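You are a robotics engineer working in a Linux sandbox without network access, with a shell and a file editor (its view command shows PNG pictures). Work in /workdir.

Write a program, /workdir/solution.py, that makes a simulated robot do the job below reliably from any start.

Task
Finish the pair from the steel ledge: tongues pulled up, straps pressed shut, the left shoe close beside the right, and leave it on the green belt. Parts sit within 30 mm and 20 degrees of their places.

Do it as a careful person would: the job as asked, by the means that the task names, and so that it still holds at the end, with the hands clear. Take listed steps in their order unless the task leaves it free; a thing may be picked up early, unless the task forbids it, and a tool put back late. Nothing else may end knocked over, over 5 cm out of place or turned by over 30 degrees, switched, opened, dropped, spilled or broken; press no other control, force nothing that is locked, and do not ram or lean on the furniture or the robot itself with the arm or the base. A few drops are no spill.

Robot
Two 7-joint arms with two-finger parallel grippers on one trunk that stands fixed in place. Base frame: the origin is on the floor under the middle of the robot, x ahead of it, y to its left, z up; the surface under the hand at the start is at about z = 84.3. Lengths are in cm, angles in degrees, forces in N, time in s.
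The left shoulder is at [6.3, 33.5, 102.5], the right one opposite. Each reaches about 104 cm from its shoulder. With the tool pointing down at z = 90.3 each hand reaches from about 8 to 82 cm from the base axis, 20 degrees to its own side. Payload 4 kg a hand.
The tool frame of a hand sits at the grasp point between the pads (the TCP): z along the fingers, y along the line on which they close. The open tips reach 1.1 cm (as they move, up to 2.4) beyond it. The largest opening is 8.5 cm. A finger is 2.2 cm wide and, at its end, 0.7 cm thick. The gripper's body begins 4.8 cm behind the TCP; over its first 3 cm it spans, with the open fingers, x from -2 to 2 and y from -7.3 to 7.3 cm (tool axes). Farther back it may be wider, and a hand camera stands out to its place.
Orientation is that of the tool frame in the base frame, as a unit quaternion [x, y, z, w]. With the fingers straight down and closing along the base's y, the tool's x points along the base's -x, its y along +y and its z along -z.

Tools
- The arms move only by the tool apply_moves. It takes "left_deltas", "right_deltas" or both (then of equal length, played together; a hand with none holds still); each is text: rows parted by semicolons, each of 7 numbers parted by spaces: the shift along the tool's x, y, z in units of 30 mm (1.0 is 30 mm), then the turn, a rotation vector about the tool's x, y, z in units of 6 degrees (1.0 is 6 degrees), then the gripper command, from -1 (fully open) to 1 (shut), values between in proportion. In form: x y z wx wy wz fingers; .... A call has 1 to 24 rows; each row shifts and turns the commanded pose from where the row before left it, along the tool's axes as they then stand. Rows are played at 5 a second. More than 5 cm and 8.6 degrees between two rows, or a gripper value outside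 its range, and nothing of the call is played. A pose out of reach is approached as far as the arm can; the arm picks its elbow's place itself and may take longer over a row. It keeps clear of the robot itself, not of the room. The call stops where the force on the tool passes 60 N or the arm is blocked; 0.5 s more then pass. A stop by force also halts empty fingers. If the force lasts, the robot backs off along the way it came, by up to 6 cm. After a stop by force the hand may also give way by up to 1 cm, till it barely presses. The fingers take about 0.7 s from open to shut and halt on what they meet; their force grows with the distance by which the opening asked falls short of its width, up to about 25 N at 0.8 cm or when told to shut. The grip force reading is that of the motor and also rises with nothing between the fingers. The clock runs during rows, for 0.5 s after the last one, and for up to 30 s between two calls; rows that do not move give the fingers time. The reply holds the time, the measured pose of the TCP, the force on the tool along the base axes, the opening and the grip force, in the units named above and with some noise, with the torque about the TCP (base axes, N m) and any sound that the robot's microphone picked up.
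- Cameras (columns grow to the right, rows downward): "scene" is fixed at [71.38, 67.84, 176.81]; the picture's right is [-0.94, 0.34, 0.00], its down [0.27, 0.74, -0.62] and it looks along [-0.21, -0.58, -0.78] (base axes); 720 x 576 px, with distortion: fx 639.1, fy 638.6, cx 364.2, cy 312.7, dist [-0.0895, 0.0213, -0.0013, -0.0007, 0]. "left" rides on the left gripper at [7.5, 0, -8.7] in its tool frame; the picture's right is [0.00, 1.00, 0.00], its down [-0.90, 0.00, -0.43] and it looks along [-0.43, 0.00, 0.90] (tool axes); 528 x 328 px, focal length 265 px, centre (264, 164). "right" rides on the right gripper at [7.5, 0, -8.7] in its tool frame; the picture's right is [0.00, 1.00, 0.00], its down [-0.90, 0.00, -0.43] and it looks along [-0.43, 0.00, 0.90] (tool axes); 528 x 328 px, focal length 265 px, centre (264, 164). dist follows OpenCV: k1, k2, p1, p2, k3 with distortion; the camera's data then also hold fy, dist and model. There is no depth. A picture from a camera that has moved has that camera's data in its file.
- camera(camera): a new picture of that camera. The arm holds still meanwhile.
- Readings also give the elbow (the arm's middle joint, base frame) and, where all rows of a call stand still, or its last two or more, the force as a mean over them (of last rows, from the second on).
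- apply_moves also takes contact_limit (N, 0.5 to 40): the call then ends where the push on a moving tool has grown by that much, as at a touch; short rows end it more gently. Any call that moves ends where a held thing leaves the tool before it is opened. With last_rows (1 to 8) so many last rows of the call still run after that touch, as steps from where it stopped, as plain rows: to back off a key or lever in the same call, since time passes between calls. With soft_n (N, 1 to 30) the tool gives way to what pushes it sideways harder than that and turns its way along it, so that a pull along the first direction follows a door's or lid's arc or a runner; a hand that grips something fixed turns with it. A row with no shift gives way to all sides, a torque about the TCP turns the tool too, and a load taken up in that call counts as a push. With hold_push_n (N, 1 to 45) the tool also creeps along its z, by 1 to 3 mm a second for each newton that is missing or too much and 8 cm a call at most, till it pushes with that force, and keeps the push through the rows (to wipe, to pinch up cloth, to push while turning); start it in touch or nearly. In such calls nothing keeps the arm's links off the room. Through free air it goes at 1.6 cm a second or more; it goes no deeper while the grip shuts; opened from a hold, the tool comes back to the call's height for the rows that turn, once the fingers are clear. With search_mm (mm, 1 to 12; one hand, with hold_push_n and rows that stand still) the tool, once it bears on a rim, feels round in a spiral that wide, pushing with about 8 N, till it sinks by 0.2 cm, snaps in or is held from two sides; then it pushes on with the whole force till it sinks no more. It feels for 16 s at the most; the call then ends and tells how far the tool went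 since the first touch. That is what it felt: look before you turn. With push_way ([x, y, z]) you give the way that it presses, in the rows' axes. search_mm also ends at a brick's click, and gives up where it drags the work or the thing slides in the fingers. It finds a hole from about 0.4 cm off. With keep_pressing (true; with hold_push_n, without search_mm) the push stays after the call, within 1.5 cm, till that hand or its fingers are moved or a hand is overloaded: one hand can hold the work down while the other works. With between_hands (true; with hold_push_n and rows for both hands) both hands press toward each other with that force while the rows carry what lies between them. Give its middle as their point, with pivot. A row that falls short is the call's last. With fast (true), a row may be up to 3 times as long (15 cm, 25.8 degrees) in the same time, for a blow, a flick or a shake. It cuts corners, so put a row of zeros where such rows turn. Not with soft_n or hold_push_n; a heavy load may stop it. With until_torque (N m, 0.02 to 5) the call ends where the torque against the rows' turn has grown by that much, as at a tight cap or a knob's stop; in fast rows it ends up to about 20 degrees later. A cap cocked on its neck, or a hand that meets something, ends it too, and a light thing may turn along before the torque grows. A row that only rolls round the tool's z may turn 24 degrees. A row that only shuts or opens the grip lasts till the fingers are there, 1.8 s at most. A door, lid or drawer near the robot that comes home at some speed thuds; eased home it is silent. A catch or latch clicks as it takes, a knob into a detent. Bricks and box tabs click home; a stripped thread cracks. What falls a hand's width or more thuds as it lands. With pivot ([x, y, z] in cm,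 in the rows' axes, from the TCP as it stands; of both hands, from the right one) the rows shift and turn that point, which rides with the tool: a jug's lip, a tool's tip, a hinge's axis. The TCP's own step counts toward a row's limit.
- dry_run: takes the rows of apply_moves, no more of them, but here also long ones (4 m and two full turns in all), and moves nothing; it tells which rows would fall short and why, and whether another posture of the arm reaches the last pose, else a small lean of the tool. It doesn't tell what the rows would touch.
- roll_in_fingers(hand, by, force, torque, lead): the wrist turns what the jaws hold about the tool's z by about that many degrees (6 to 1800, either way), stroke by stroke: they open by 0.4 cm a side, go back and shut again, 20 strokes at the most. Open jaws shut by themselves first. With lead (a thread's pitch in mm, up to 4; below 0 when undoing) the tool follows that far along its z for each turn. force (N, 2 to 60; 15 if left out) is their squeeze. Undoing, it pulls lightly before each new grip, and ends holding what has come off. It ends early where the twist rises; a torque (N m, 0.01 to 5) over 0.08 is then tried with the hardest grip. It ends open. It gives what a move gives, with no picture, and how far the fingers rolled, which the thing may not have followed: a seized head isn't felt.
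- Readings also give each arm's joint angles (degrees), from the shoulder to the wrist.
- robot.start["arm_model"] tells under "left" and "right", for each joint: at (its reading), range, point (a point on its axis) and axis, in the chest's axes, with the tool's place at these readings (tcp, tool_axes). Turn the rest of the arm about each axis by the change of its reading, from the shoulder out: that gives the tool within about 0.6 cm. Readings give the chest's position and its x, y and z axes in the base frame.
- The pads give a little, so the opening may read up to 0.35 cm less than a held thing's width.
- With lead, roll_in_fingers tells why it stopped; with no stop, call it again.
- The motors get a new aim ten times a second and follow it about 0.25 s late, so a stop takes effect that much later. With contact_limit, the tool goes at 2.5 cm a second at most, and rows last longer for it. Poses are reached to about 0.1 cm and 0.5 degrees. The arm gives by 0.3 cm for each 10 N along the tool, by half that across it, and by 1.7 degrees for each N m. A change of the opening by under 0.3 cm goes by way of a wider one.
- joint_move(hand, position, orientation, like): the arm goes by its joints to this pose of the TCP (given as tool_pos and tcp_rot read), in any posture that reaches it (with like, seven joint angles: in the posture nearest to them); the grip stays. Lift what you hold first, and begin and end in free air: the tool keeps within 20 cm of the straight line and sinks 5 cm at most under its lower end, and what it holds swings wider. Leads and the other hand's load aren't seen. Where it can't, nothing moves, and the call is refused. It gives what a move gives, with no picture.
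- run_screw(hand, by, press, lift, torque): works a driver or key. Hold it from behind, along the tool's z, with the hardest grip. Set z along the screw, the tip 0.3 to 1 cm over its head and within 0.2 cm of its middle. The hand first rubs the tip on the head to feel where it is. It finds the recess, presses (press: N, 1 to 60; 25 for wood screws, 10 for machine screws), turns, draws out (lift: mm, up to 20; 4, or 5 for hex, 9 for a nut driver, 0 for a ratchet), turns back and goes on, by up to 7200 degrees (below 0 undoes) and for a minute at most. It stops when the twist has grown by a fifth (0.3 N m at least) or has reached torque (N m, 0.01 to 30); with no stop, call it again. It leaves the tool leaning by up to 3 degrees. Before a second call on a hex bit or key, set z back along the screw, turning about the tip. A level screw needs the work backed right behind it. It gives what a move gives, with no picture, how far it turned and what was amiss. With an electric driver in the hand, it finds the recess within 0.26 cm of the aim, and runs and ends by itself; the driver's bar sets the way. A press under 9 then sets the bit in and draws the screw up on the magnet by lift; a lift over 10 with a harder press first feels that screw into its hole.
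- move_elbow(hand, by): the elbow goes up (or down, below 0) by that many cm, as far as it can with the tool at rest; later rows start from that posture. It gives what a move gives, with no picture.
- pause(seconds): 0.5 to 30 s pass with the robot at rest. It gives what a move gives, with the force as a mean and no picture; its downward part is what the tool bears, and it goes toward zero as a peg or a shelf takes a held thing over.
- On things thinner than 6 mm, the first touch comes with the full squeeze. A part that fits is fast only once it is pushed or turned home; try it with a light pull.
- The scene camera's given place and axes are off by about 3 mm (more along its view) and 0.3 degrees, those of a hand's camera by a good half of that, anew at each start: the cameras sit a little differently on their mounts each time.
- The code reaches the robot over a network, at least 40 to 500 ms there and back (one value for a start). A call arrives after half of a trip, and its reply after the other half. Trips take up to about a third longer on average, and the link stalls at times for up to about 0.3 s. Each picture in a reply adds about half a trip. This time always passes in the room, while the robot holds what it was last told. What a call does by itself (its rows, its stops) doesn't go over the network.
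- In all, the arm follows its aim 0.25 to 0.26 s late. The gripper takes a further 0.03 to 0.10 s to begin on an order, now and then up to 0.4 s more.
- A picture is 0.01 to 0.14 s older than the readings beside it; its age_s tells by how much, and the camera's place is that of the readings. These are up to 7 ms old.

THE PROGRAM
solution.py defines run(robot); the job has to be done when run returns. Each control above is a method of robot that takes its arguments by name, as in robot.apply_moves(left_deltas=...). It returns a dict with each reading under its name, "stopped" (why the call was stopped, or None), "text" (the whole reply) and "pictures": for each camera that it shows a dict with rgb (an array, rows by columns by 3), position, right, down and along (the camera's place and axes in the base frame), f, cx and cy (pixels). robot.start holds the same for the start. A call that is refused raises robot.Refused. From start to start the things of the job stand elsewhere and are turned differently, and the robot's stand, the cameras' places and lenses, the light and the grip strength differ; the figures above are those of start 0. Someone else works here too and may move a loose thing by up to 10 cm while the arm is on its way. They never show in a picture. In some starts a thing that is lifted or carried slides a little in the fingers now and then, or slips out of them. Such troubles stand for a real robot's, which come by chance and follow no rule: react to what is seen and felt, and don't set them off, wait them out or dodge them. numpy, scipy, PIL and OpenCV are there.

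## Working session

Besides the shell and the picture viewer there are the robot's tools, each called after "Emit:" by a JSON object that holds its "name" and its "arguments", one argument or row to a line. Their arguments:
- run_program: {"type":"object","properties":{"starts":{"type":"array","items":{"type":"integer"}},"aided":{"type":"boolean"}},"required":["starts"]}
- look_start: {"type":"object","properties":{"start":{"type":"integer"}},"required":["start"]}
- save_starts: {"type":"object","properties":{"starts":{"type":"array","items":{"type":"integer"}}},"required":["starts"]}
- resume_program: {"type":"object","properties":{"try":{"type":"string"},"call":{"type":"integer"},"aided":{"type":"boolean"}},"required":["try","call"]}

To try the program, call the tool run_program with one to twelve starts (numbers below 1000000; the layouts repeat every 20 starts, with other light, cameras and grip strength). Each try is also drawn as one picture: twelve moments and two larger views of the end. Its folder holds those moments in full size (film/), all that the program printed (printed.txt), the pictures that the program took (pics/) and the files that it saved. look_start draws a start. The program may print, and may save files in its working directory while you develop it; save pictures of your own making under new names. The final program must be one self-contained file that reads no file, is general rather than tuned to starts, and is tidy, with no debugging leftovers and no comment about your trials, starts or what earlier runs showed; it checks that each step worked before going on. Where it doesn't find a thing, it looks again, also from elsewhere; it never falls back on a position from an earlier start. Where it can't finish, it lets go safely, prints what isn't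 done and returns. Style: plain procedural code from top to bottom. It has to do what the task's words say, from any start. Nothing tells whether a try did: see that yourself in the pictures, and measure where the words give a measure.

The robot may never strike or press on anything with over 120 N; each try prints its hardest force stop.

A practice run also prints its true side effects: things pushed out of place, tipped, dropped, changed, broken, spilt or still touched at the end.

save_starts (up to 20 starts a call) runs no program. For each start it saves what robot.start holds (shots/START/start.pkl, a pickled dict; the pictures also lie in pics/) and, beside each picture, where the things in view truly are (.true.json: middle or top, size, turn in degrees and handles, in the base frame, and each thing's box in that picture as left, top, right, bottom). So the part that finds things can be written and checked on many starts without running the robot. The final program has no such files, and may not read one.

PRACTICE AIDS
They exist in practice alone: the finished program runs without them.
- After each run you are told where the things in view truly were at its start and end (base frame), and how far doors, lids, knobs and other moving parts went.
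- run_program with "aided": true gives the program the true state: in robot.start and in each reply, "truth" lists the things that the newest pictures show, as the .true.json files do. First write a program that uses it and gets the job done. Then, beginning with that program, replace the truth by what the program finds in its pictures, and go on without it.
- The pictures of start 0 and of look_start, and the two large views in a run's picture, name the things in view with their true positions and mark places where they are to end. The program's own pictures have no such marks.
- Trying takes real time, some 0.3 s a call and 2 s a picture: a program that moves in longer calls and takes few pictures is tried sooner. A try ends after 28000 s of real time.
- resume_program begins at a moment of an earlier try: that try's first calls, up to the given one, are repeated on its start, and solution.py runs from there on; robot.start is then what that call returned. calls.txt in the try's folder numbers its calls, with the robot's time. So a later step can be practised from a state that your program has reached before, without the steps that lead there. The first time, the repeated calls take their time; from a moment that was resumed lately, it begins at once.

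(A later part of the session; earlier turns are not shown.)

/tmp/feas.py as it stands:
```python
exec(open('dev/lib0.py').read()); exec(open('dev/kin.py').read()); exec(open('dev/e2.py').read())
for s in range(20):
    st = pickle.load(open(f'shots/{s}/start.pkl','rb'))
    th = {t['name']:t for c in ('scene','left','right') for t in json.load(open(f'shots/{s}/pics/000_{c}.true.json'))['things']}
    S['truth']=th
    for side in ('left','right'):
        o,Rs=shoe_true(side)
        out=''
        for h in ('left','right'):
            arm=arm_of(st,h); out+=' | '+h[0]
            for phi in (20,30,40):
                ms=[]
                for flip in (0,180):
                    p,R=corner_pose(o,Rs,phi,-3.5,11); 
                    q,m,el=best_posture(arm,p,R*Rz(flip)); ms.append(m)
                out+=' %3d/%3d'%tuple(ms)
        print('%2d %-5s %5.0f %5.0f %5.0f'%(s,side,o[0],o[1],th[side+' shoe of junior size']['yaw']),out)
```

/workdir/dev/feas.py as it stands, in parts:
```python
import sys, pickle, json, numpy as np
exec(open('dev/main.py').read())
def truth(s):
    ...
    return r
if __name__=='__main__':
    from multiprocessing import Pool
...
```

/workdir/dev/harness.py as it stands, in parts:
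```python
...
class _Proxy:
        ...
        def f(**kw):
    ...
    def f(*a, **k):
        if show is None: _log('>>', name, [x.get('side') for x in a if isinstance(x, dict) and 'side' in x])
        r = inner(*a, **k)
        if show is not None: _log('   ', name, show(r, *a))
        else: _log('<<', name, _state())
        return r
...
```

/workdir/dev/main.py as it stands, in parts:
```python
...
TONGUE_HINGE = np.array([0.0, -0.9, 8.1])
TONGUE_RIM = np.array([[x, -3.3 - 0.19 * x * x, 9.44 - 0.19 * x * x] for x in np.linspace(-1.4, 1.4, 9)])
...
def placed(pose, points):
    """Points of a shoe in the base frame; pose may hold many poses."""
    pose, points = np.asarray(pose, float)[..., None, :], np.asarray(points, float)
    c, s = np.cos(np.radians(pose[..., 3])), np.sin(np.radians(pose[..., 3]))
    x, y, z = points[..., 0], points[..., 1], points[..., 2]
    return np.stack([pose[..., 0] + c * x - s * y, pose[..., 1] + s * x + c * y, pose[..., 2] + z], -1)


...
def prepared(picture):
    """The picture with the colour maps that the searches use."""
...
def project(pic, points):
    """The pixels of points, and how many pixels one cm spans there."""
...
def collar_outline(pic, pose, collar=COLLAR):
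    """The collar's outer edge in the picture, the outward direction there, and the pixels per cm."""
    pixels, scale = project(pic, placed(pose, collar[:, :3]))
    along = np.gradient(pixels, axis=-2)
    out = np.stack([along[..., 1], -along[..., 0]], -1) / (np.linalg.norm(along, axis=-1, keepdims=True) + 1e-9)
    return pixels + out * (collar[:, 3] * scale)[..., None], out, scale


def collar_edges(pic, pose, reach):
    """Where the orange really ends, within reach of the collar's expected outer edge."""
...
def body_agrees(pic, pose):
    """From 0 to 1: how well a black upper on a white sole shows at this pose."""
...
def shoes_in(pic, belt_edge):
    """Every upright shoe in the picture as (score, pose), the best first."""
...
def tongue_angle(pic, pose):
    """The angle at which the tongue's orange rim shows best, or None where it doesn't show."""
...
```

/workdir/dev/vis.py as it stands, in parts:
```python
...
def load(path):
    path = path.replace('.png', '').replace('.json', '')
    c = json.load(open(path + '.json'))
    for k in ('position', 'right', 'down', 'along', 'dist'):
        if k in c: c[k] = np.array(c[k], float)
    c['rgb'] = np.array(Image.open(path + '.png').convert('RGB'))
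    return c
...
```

Emit:
{"name": "run_program", "arguments": {
  "starts": [1,4,5,2],
  "aided": true
}}

```text
start 1: the program ran to its end; ended at 220 s after 117 calls; force stops 0; side effects: none; picture: runs/009_start1/film.png
truly, at the start (base frame, cm): green belt top [80.0, 0.0, 84.3], turned -90.0 degrees; left shoe of junior size middle [42.0, 33.0, 89.7], turned 145.0 degrees; right shoe of junior size middle [48.4, 9.6, 89.7], turned 57.0 degrees; left shoe strap middle middle [43.7, 31.3, 93.5], turned to 28.8 degrees (shut 0.0, open 54.0); left shoe strap root middle [41.6, 33.0, 93.2], turned to 7.6 degrees (shut 0.0, open 33.0); left shoe strap middle [45.9, 30.0, 93.2], turned to 32.0 degrees (shut 0.0, open 57.0); left shoe tongue middle [43.1, 34.7, 92.2], turned to -55.0 degrees (shut 0.0, open -55.0); paper wad middle [41.1, 31.7, 88.5], turned 146.0 degrees; right shoe strap root middle [48.1, 9.5, 93.1], turned to 2.7 degrees (shut 0.0, open 28.0); right shoe tongue middle [50.1, 8.5, 92.2], turned to -55.0 degrees (shut 0.0, open -55.0); right shoe strap middle middle [49.7, 11.7, 92.9], turned to 11.0 degrees (shut 0.0, open 36.0); right shoe strap middle [51.3, 13.0, 91.5], turned to 20.0 degrees (shut 0.0, open 45.0); paper wad middle [47.0, 10.4, 88.5], turned 58.0 degrees; finished right shoe tongue middle [73.2, 54.2, 92.8], turned to -0.0 degrees (shut 0.0, open -55.0); finished right shoe strap middle [74.2, 50.5, 89.9], turned to 0.1 degrees (shut 0.0, open 47.0); finished right shoe strap middle middle [75.2, 51.6, 91.8], turned to -0.0 degrees (shut 0.0, open 45.0)
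truly, at the end (base frame, cm): green belt top [80.0, 0.0, 84.3], turned -90.0 degrees; left shoe of junior size middle [73.3, 5.3, 89.0], turned -89.0 degrees; right shoe of junior size middle [72.7, -5.1, 89.0], turned -91.0 degrees; right shoe tongue middle [70.4, -5.0, 92.7], turned to -2.8 degrees (shut 0.0, open -55.0); right shoe strap middle middle [72.7, -7.4, 91.9], turned to -3.6 degrees (shut 0.0, open 36.0); right shoe strap root middle [72.9, -4.9, 92.4], turned to 2.5 degrees (shut 0.0, open 28.0); right shoe strap middle [71.7, -8.6, 90.0], turned to 1.2 degrees (shut 0.0, open 45.0); left shoe tongue middle [70.9, 5.3, 92.6], turned to -5.8 degrees (shut 0.0, open -55.0); left shoe strap root middle [73.4, 5.1, 92.4], turned to 2.0 degrees (shut 0.0, open 33.0); paper wad middle [74.7, -5.2, 87.5]; left shoe strap middle middle [73.2, 7.7, 91.9], turned to 0.1 degrees (shut 0.0, open 54.0); left shoe strap middle [72.3, 8.8, 90.0], turned to -3.8 degrees (shut 0.0, open 57.0); paper wad middle [74.9, 5.4, 87.8], turned -89.0 degrees
truly, parts that move: left shoe strap middle turns from 0 (shut) to 54 (open) degrees: 28.8 at the start, -1.1 to 28.8 on the way, 0.1 at the end; left shoe strap root turns from 0 (shut) to 33 (open) degrees: 7.6 at the start, -0.1 to 7.8 on the way, 2 at the end; left shoe strap turns from 0 (shut) to 57 (open) degrees: 32 at the start, -3.8 to 32 on the way, -3.8 at the end; left shoe tongue turns from 0 (shut) to -55 (open) degrees: -55 at the start, -55 to -5.8 on the way, -5.8 at the end; right shoe strap root turns from 0 (shut) to 28 (open) degrees: 2.7 at the start, 1.2 to 2.8 on the way, 2.5 at the end; right shoe tongue turns from 0 (shut) to -55 (open) degrees: -55 at the start, -55 to -2.8 on the way, -2.8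 at the end; right shoe strap middle turns from 0 (shut) to 36 (open) degrees: 11 at the start, -4 to 11 on the way, -3.6 at the end; right shoe strap turns from 0 (shut) to 45 (open) degrees: 20 at the start, 0.6 to 20 on the way, 1.2 at the end
The pair is finished and stands on the belt.

start 4: the program ran to its end; ended at 226 s after 112 calls; force stops 0; side effects: none; picture: runs/009_start4/film.png
truly, at the start (base frame, cm): green belt top [65.0, -10.0, 84.3], turned -90.0 degrees; left shoe of junior size middle [36.6, 10.3, 89.7], turned 147.0 degrees; right shoe of junior size middle [30.1, -14.8, 89.7], turned -59.0 degrees; left shoe strap middle [40.6, 7.4, 93.2], turned to 32.0 degrees (shut 0.0, open 57.0); left shoe strap middle middle [38.4, 8.6, 93.5], turned to 28.8 degrees (shut 0.0, open 54.0); left shoe strap root middle [36.2, 10.2, 93.2], turned to 7.6 degrees (shut 0.0, open 33.0); left shoe tongue middle [37.6, 12.0, 92.2], turned to -55.0 degrees (shut 0.0, open -55.0); right shoe strap middle [31.9, -18.9, 91.5], turned to 20.0 degrees (shut 0.0, open 45.0); right shoe strap middle middle [31.4, -16.8, 92.9], turned to 11.0 degrees (shut 0.0, open 36.0); paper wad middle [35.8, 8.9, 88.5], turned 147.0 degrees; right shoe strap root middle [30.1, -14.5, 93.1], turned to 2.7 degrees (shut 0.0, open 28.0); finished right shoe strap middle [59.2, 40.5, 89.9], turned to 0.1 degrees (shut 0.0, open 47.0); finished right shoe strap middle middle [60.2, 41.6, 91.8], turned to -0.0 degrees (shut 0.0, open 45.0); finished right shoe tongue middle [58.2, 44.2, 92.8], turned to -0.0 degrees (shut 0.0, open -55.0); finished right shoe strap root middle [60.7, 44.2, 92.4], turned to 0.0 degrees (shut 0.0, open 32.0)
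truly, at the end (base frame, cm): green belt top [65.0, -10.0, 84.3], turned -90.0 degrees; left shoe of junior size middle [62.5, 4.7, 89.0], turned -91.0 degrees; right shoe of junior size middle [62.2, -4.9, 89.0], turned -90.0 degrees; right shoe tongue middle [59.9, -4.9, 93.0], turned to 8.0 degrees (shut 0.0, open -55.0); right shoe strap middle middle [62.2, -7.3, 91.9], turned to -4.0 degrees (shut 0.0, open 36.0); right shoe strap root middle [62.4, -4.7, 92.4], turned to 3.2 degrees (shut 0.0, open 28.0); right shoe strap middle [61.3, -8.4, 90.0], turned to 0.6 degrees (shut 0.0, open 45.0); left shoe tongue middle [60.2, 4.7, 92.8], turned to -0.5 degrees (shut 0.0, open -55.0); left shoe strap root middle [62.6, 4.5, 92.3], turned to -1.6 degrees (shut 0.0, open 33.0); paper wad middle [63.8, -4.8, 87.8], turned -89.0 degrees; left shoe strap middle middle [62.4, 7.1, 91.7], turned to 0.8 degrees (shut 0.0, open 54.0); paper wad middle [64.2, 4.9, 87.8], turned -90.0 degrees
truly, parts that move: left shoe strap turns from 0 (shut) to 57 (open) degrees: 32 at the start, 3.4 to 32 on the way, 7.4 at the end; left shoe strap middle turns from 0 (shut) to 54 (open) degrees: 28.8 at the start, 0.8 to 28.8 on the way, 0.8 at the end; left shoe strap root turns from 0 (shut) to 33 (open) degrees: 7.6 at the start, -2 to 7.8 on the way, -1.6 at the end; left shoe tongue turns from 0 (shut) to -55 (open) degrees: -55 at the start, -55 to -0.5 on the way, -0.5 at the end; right shoe strap turns from 0 (shut) to 45 (open) degrees: 20 at the start, 0 to 20 on the way, 0.6 at the end; right shoe strap middle turns from 0 (shut) to 36 (open) degrees: 11 at the start, -4 to 11 on the way, -4 at the end; right shoe strap root turns from 0 (shut) to 28 (open) degrees: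 2.7 at the start, -0.1 to 3.4 on the way, 3.2 at the end; finished right shoe strap turns from 0 (shut) to 47 (open) degrees: 0.1 at the start, 0.1 to 0.1 on the way, 0.1 at the end
The pair is finished and stands on the belt.

start 5: the program ran to its end; ended at 171 s after 96 calls; force stops 0; side effects: none; picture: runs/009_start5/film.png
truly, at the start (base frame, cm): green belt top [65.0, -10.0, 84.3], turned -90.0 degrees; left shoe of junior size middle [37.4, 20.9, 89.7], turned -117.0 degrees; right shoe of junior size middle [29.6, 2.5, 89.7], turned -78.0 degrees; left shoe strap root middle [37.5, 20.6, 93.2], turned to 7.6 degrees (shut 0.0, open 33.0); right shoe strap root middle [29.7, 2.8, 93.1], turned to 2.8 degrees (shut 0.0, open 28.0); left shoe strap middle middle [38.9, 22.9, 93.5], turned to 28.8 degrees (shut 0.0, open 54.0); left shoe tongue middle [35.6, 21.8, 92.2], turned to -55.0 degrees (shut 0.0, open -55.0); right shoe strap middle middle [30.2, 0.1, 92.9], turned to 11.0 degrees (shut 0.0, open 36.0); left shoe strap middle [39.8, 25.2, 93.2], turned to 32.0 degrees (shut 0.0, open 57.0); right shoe tongue middle [27.6, 2.1, 92.2], turned to -55.0 degrees (shut 0.0, open -55.0); right shoe strap middle [30.0, -2.0, 91.5], turned to 20.0 degrees (shut 0.0, open 45.0); paper wad middle [38.8, 20.2, 88.5], turned -117.0 degrees; paper wad middle [31.1, 3.0, 88.5], turned -77.0 degrees
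truly, at the end (base frame, cm): green belt top [65.0, -10.0, 84.3], turned -90.0 degrees; left shoe of junior size middle [61.0, 4.8, 89.0], turned -90.0 degrees; right shoe of junior size middle [61.0, -5.2, 89.0], turned -90.0 degrees; right shoe tongue middle [58.7, -5.2, 92.9], turned to 5.8 degrees (shut 0.0, open -55.0); right shoe strap middle middle [60.9, -7.6, 91.9], turned to -3.8 degrees (shut 0.0, open 36.0); right shoe strap root middle [61.1, -5.0, 92.4], turned to 2.6 degrees (shut 0.0, open 28.0); right shoe strap middle [60.0, -8.7, 90.0], turned to 1.3 degrees (shut 0.0, open 45.0); left shoe tongue middle [58.7, 4.7, 92.8], turned to -0.3 degrees (shut 0.0, open -55.0); left shoe strap root middle [61.1, 4.5, 92.3], turned to -1.5 degrees (shut 0.0, open 33.0); paper wad middle [62.5, -5.1, 87.8], turned -89.0 degrees; left shoe strap middle middle [60.9, 7.1, 91.7], turned to 2.1 degrees (shut 0.0, open 54.0); left shoe strap middle [60.0, 8.3, 89.8], turned to -1.2 degrees (shut 0.0, open 57.0); paper wad middle [62.7, 4.9, 87.8], turned -90.0 degrees
truly, parts that move: left shoe strap root turns from 0 (shut) to 33 (open) degrees: 7.6 at the start, -1.7 to 7.6 on the way, -1.5 at the end; right shoe strap root turns from 0 (shut) to 28 (open) degrees: 2.8 at the start, -0.4 to 3 on the way, 2.6 at the end; left shoe strap middle turns from 0 (shut) to 54 (open) degrees: 28.8 at the start, 2.1 to 28.8 on the way, 2.1 at the end; left shoe tongue turns from 0 (shut) to -55 (open) degrees: -55 at the start, -55 to -0.3 on the way, -0.3 at the end; right shoe strap middle turns from 0 (shut) to 36 (open) degrees: 11 at the start, -3.8 to 11 on the way, -3.8 at the end; left shoe strap turns from 0 (shut) to 57 (open) degrees: 32 at the start,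 -2.7 to 32 on the way, -1.2 at the end; right shoe tongue turns from 0 (shut) to -55 (open) degrees: -55 at the start, -55 to 5.8 on the way, 5.8 at the end; right shoe strap turns from 0 (shut) to 45 (open) degrees: 20 at the start, 0.2 to 20 on the way, 1.3 at the end
The pair is finished and stands on the belt.

start 2: the program ran to its end; ended at 235 s after 138 calls; force stops 0; side effects: none; picture: runs/009_start2/film.png
truly, at the start (base frame, cm): green belt top [75.0, -10.0, 84.3], turned -90.0 degrees; left shoe of junior size middle [44.6, 24.6, 89.7], turned -108.0 degrees; right shoe of junior size middle [41.0, -10.8, 89.7], turned 49.0 degrees; left shoe strap root middle [44.7, 24.2, 93.2], turned to 7.6 degrees (shut 0.0, open 33.0); left shoe strap middle middle [45.8, 26.7, 93.5], turned to 28.8 degrees (shut 0.0, open 54.0); left shoe tongue middle [42.7, 25.1, 92.2], turned to -55.0 degrees (shut 0.0, open -55.0); right shoe strap root middle [40.7, -10.9, 93.1], turned to 2.7 degrees (shut 0.0, open 28.0); right shoe tongue middle [42.5, -12.2, 92.2], turned to -55.0 degrees (shut 0.0, open -55.0); left shoe strap middle [46.4, 29.2, 93.2], turned to 32.0 degrees (shut 0.0, open 57.0); right shoe strap middle middle [42.5, -8.9, 92.9], turned to 11.0 degrees (shut 0.0, open 36.0); paper wad middle [46.1, 24.1, 88.5], turned -108.0 degrees; right shoe strap middle [44.3, -7.8, 91.5], turned to 20.0 degrees (shut 0.0, open 45.0); paper wad middle [39.7, -9.9, 88.5], turned 50.0 degrees; finished right shoe strap middle [69.2, 40.5, 89.9], turned to 0.1 degrees (shut 0.0, open 47.0); finished right shoe strap middle middle [70.2, 41.6, 91.8], turned to -0.0 degrees (shut 0.0, open 45.0); finished right shoe tongue middle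 [68.2, 44.2, 92.8], turned to -0.0 degrees (shut 0.0, open -55.0)
truly, at the end (base frame, cm): green belt top [75.0, -10.0, 84.3], turned -90.0 degrees; left shoe of junior size middle [66.0, 5.1, 89.0], turned -89.0 degrees; right shoe of junior size middle [66.2, -4.9, 89.0], turned -90.0 degrees; right shoe tongue middle [63.8, -4.9, 92.8], turned to -0.1 degrees (shut 0.0, open -55.0); right shoe strap middle middle [66.1, -7.3, 91.8], turned to -2.0 degrees (shut 0.0, open 36.0); right shoe strap root middle [66.3, -4.7, 92.4], turned to 0.7 degrees (shut 0.0, open 28.0); right shoe strap middle [65.2, -8.5, 89.9], turned to 3.6 degrees (shut 0.0, open 45.0); left shoe tongue middle [63.8, 5.0, 93.0], turned to 9.7 degrees (shut 0.0, open -55.0); left shoe strap root middle [66.2, 4.9, 92.4], turned to -0.5 degrees (shut 0.0, open 33.0); paper wad middle [67.8, -4.8, 87.8], turned -89.0 degrees; left shoe strap middle middle [65.9, 7.5, 91.8], turned to 1.5 degrees (shut 0.0, open 54.0); paper wad middle [67.7, 5.2, 87.8], turned -89.0 degrees
truly, parts that move: left shoe strap root turns from 0 (shut) to 33 (open) degrees: 7.6 at the start, -0.6 to 7.6 on the way, -0.5 at the end; left shoe strap middle turns from 0 (shut) to 54 (open) degrees: 28.8 at the start, 1.5 to 28.8 on the way, 1.5 at the end; left shoe tongue turns from 0 (shut) to -55 (open) degrees: -55 at the start, -55 to 9.7 on the way, 9.7 at the end; right shoe strap root turns from 0 (shut) to 28 (open) degrees: 2.7 at the start, -0.1 to 3 on the way, 0.7 at the end; right shoe tongue turns from 0 (shut) to -55 (open) degrees: -55 at the start, -55 to -0.1 on the way, -0.1 at the end; left shoe strap turns from 0 (shut) to 57 (open) degrees: 32 at the start, -2.8 to 32 on the way, -2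 at the end; right shoe strap middle turns from 0 (shut) to 36 (open) degrees: 11 at the start, -2 to 11 on the way, -2 at the end; right shoe strap turns from 0 (shut) to 45 (open) degrees: 20 at the start, -1.2 to 20 on the way, 3.6 at the end
The pair is finished and stands on the belt.
```

```bash
cd /workdir && python3 dev/rep.py 009
```

```text
===== runs/009_start1 The pair is finished and stands on the belt.
s95/93/89/82 s82 s88/84 
 pull_tongue None: {None} {left 20 1 13} {left 20 1 8} {right 25 0 20} 
 carry None: {left 10 1 16 10 2} s86 s84 c12 s77 {right 25 0 17} s91 s81 Lo0 Ro57 T-58 s84 T-1 =>-55.0 -2.8 
 pull_tongue None: {left 25 0 17} s86 s86 Lo67 Ro0 T-58 s86 T-4 =>-5.8 -2.8 
 press_strap left: {left 20 0 17} s90 s90 s88 Ls24 Lo0 =>[2.0, 0.1, -3.8] [2.8, 10.2, 19.4] 
 press_strap right: {right 20 0 17} s91 s87 s85 Rs29 Ro0 =>[2.0, 0.1, -3.8] [2.5, -3.6, 1.2] s91/90/82/80 
 carry right: {right 20 0 20 10 2} s90 s84 c81 s81 s91/91/89/82 
 carry left: {left 20 0 14 10 2} s93 s86 c100 s91/75 
 check left: {left 25 0 20} s89/73 s91/75 T-6 s91/70 Ls21 Lo0 
 check right: {left 25 0 18} s89/85 s83/82 T-3 s97/84 Rs42 Ro0 cpu 6.690
===== runs/009_start2 The pair is finished and stands on the belt.
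s93/81/76/71 s93 s91/71/53 
 pull_tongue None: {right 25 0 18} s71 s60 Lo0 Ro60 T-57 s65 T-6 =>-55.0 -2.5 
 pull_tongue None: {left 20 1 10} s90 s77 Lo52 Ro0 T-52 s75 T4 =>9.7 -2.5 
 press_strap left: {left 20 0 20} s87 s79 s74 Ls40 Lo0 =>[-0.5, 1.5, -2.0] [2.5, 10.8, 19.7] 
 press_strap right: {right 20 0 17} s82 s74 s77 Rs53 Ro0 =>[-0.5, 1.5, -2.0] [0.7, -2.0, 3.6] s81/80/72 
 carry right: {right 20 0 20 10 2} s67 s71 s74 s79/78/71 
 carry left: {left 20 0 17 10 2} s86 s76 c82 s58 
 check left: {left 25 0 18} s73/53 s64/53 T3 s71/51 Ls35 Lo0 
 check right: {left 25 0 18} s88/81 s77/64 T-11 s84/65 Rs51 Ro0 
 pull_tongue right: {left 25 0 18} s91/82 s74/60 Lo0 Ro0 T-10 s74/63 T-9 {left 25 0 18} s91/76 s73/60 Lo0 Ro0 T-9 s74/62 T-8 {left 25 0 18} s91/79 s74/60 Lo0 Ro0 T-7 =>9.7 -0.1 
 check left: {left 25 0 18} s82/61 s61/53 T3 s71 Ls33 Lo0 
 check right: {left 25 0 18} s88/84 s74/65 T-7 s84/72 Rs44 Ro0 cpu 7.377
===== runs/009_start4 The pair is finished and stands on the belt.
s96/89/75 s- s67 
 pull_tongue None: {None} {right 25 0 13} {right 25 0 13} {left 25 0 18} 
 carry None: {left 10 1 17 10 2} s78 s80 c13 s82 {left 25 0 18} s87 s74 Lo0 Ro38 T-58 s70 T7 =>-55.0 8.1 
 pull_tongue None: {left 25 0 20} s95 s84 Lo60 Ro0 T-58 s84 T-2 =>-0.5 8.1 
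 press_strap left: {left 20 0 20} s91 s83 s92 Ls40 Lo1 =>[-1.6, 0.8, 7.4] [2.6, 10.5, 19.4] 
 press_strap right: {left 20 0 18} s81 s70 s92 Rs29 Ro0 =>[-1.6, 0.8, 7.4] [3.2, -4.0, 0.7] s81/80/71 
 carry right: {left 20 0 18 10 2} s81 s75 c77 s82 s88/84/68 
 carry left: {left 20 0 20 10 2} s93/52 s88 c95 s90/76 
 check left: {left 25 0 18} s96/79 s86/76 T-3 s96/71 Ls35 Lo0 
 check right: {left 25 0 18} s94/93 s89/78 T5 s97/74 Rs26 Ro0 cpu 5.708
===== runs/009_start5 The pair is finished and stands on the belt.
s95/93 s- s98/74 
 pull_tongue None: {right 25 0 13} s82 s74 Lo0 Ro52 T-52 s71 T1 =>-55.0 5.8 
 pull_tongue None: {left 20 1 2} s92/74 s86 Lo70 Ro0 T-58 s86 T-1 =>-0.3 5.8 
 press_strap left: {left 20 0 16} s89/64 s87 s82 Ls32 Lo0 =>[-1.5, 2.1, -1.2] [2.8, 10.8, 19.7] 
 press_strap right: {left 20 0 18} s92 s84 s93 Rs25 Ro0 =>[-1.5, 2.1, -1.2] [2.6, -3.8, 1.4] s92/84 
 carry right: {left 20 0 18 10 2} s97 s85 c62 s85 s91/88 
 carry left: {left 20 0 16 10 2} s93 s86 c79 s90/79 
 check left: {left 25 0 18} s97/83 s89/76 T-2 s97/75 Ls29 Lo0 
 check right: {left 25 0 18} s94/86 s84/82 T4 s97/78 Rs27 Ro0 cpu 5.077
```

View /workdir/runs/009_start2/film.png

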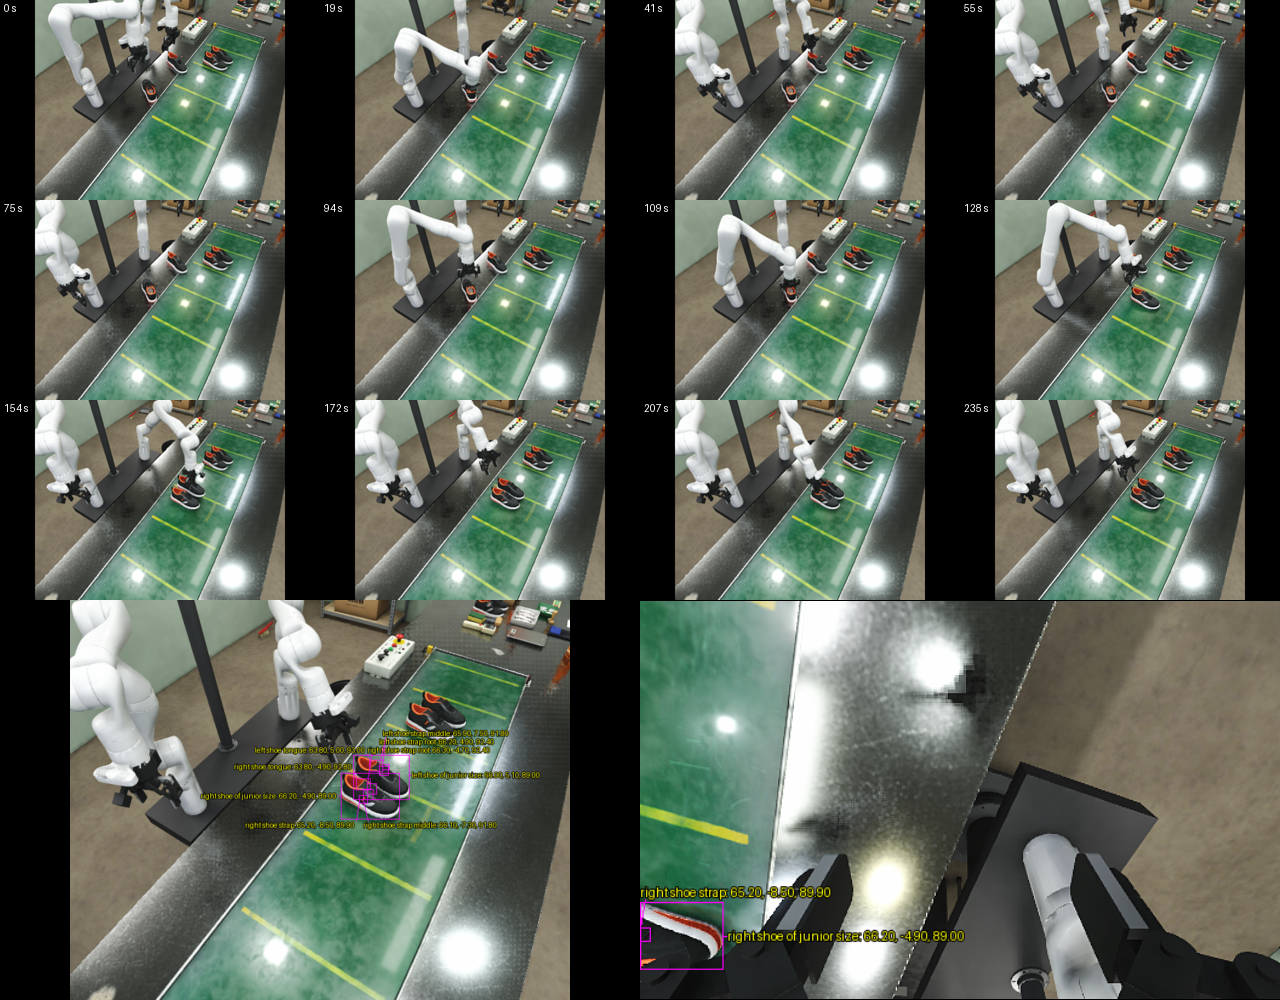

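```bash
cd /workdir && grep -n -A22 "press_strap \['left" runs/009_start4/log.txt | cut -c1-170 | head -30; ls runs/009_start2/pics | tr '\n' ' '; grep -n "camera" runs/009_start2/log.txt | tr '\n' ';'
```

```text
86:>> press_strap ['left']
87-    choose ('left', 20.0, 0, 20, None, None, [])
88-41 apply_moves left t95 [41.8, 18.78, 110.67] F[-0.8, 0.2, 0.1] w8.52 g0  
89-42 camera left 
90-    shoes_in [(0.91, [36.27, 10.33, 85.0, 147.03])]
91-43 apply_moves left t98 [41.4, 18.11, 101.66] F[-0.4, 1.0, 0.0] w8.52 g0  
92-44 dry_run left every row is in reach
93-45 camera left 
94-    shoes_in [(0.83, [36.26, 10.32, 85.0, 147.05])]
95-46 apply_moves left t100 [37.64, 10.29, 96.64] F[-0.2, 0.0, -0.5] w8.52 g0  
96-47 apply_moves left t104 [36.64, 10.81, 90.82] F[-0.6, -0.3, -0.3] w8.52 g0  
97-      true L [36.5, 10.2, 89.7] 147.0 t0 T-0.5 S[-1.6, 0.8, 7.4] | R [34.7, -15.0, 89.7] -97.0 t0 T8.1 S[2.6, 10.5, 19.4]
98-48 apply_moves left t106 [36.93, 10.61, 91.22] F[2.0, -2.0, 5.3] w7.19 g37  
99-      true L [36.3, 10.3, 89.7] 147.0 t0 T-0.5 S[-1.7, 1.4, 5.2] | R [34.7, -15.0, 89.7] -97.0 t0 T8.1 S[2.6, 10.5, 19.4]
100-49 apply_moves left t109 [36.9, 10.63, 91.22] F[-0.3, 0.9, 0.7] w8.46 g0  
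101-      true L [36.3, 10.4, 89.7] 147.0 t0 T-0.5 S[-1.6, 0.8, 7.4] | R [34.7, -15.0, 89.7] -97.0 t0 T8.1 S[2.6, 10.5, 19.4]
102-50 apply_moves left t111 [36.79, 10.61, 99.44] F[-0.3, 0.2, -0.7] w8.46 g0  
103-51 apply_moves left t112 [44.44, 16.01, 101.83] F[0.4, 0.0, 0.2] w8.46 g0  
104-52 camera left 
105-    shoes_in [(0.92, [36.02, 10.52, 85.0, 146.83])]
106-    label_strength left shut 40.2
107-    label_strength left open 0.6
108-<< press_strap L [36.3, 10.4, 89.7] 147.0 t0 T-0.5 S[-1.6, 0.8, 7.4] | R [34.7, -15.0, 89.7] -97.0 t0 T8.1 S[2.6, 10.5, 19.4]
000_left.json 000_left.png 000_right.json 000_right.png 000_scene.json 000_scene.png 004_right.json 004_right.png 007_right.json 007_right.png 015_right.json 015_right.png 021_left.json 021_left.png 024_left.json 024_left.png 032_left.json 032_left.png 035_left.json 035_left.png 038_left.json 038_left.png 047_left.json 047_left.png 052_right.json 052_right.png 056_right.json 056_right.png 065_right.json 065_right.png 066_scene.json 066_scene.png 068_right.json 068_right.png 071_right.json 071_right.png 086_right.json 086_right.png 087_scene.json 087_scene.png 092_left.json 092_left.png 095_left.json 095_left.png 108_left.json 108_left.png 110_left.json 110_left.png 112_left.json 112_left.png 114_left.json 114_left.png 117_left.json 117_left.png 119_left.json 119_left.png 121_left.json 121_left.png 123_left.json 123_left.png 126_left.json 126_left.png 134_left.json 134_left.png 136_left.json 136_left.png 139_left.json 139_left.png 146_left.json 146_left.png 148_left.json 148_left.png 152_left.json 152_left.png 154_left.json 154_left.png 156_left.json 156_left.png 158_left.json 158_left.png 160_left.json 160_left.png 162_left.json 162_left.png 165_left.json 165_left.png 10:3 camera right ;14:6 camera right ;26:12 camera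 right ;35:16 camera left ;39:19 camera left ;51:25 camera left ;58:27 camera left ;62:30 camera left ;73:37 camera left ;83:41 camera right ;87:44 camera right ;98:51 camera right ;103:52 camera scene ;108:54 camera right ;112:57 camera right ;130:68 camera right ;133:69 camera scene ;140:73 camera left ;144:76 camera left ;160:86 camera left ;166:88 camera left ;169:90 camera left ;173:92 camera left ;181:94 camera left ;184:96 camera left ;188:98 camera left ;196:100 camera left ;200:103 camera left ;212:109 camera left ;217:111 camera left ;221:114 camera left ;233:120 camera left ;238:122 camera left ;242:125 camera left ;251:127 camera left ;254:129 camera left ;258:131 camera left ;266:133 camera left ;269:135 camera left ;273:137 camera left ;
```

```bash
cd /workdir && cat > dev/ov.py <<'EOF'
import sys, json, numpy as np
sys.path.insert(0,'dev')
from vis import load, Image
exec(open('dev/main.py').read())
def overlay(f, edge=50.0, k=2):
    pic=prepared(load(f)); im=cv2.resize(pic['rgb'],None,fx=k,fy=k,interpolation=cv2.INTER_CUBIC); txt=[]
    for sc,p in shoes_in(pic,edge):
        seen,out,found,scale=collar_edges(pic,p,0.25)
        for q,ok in zip(collar_outline(pic,p)[0],found): cv2.circle(im,tuple(((q+0.5)*k).astype(int).tolist()),1,(0,255,0) if ok else (0,0,255),-1)
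        a=tongue_angle(pic,p)
        if a is not None:
            rim=Rot.from_euler('x',-a,degrees=True).apply(TONGUE_RIM-TONGUE_HINGE)+TONGUE_HINGE
            for q in project(pic,placed(p,rim))[0]: cv2.circle(im,tuple(((q+0.5)*k).astype(int).tolist()),1,(0,255,255),-1)
        txt.append('%.2f b%.2f T%s'%(sc,body_agrees(pic,p),a))
    cv2.putText(im,f.split('/')[-1]+' '+' | '.join(txt),(5,20),0,0.6,(255,255,0),2)
    return im
if __name__=='__main__':
    ims=[overlay(f,float(sys.argv[2]))[:, 200:-200] if 0 else overlay(f,float(sys.argv[2])) for f in sys.argv[3:]]
    while len(ims)%2: ims.append(np.zeros_like(ims[0]))
    Image.fromarray(np.vstack([np.hstack(ims[i:i+2]) for i in range(0,len(ims),2)])).save(sys.argv[1])
EOF
P=runs/009_start2/pics; python3 dev/ov.py /tmp/o.png 50 $P/007_right.png $P/108_left.png $P/112_left.png $P/119_left.png
```

```text
(no output)
```

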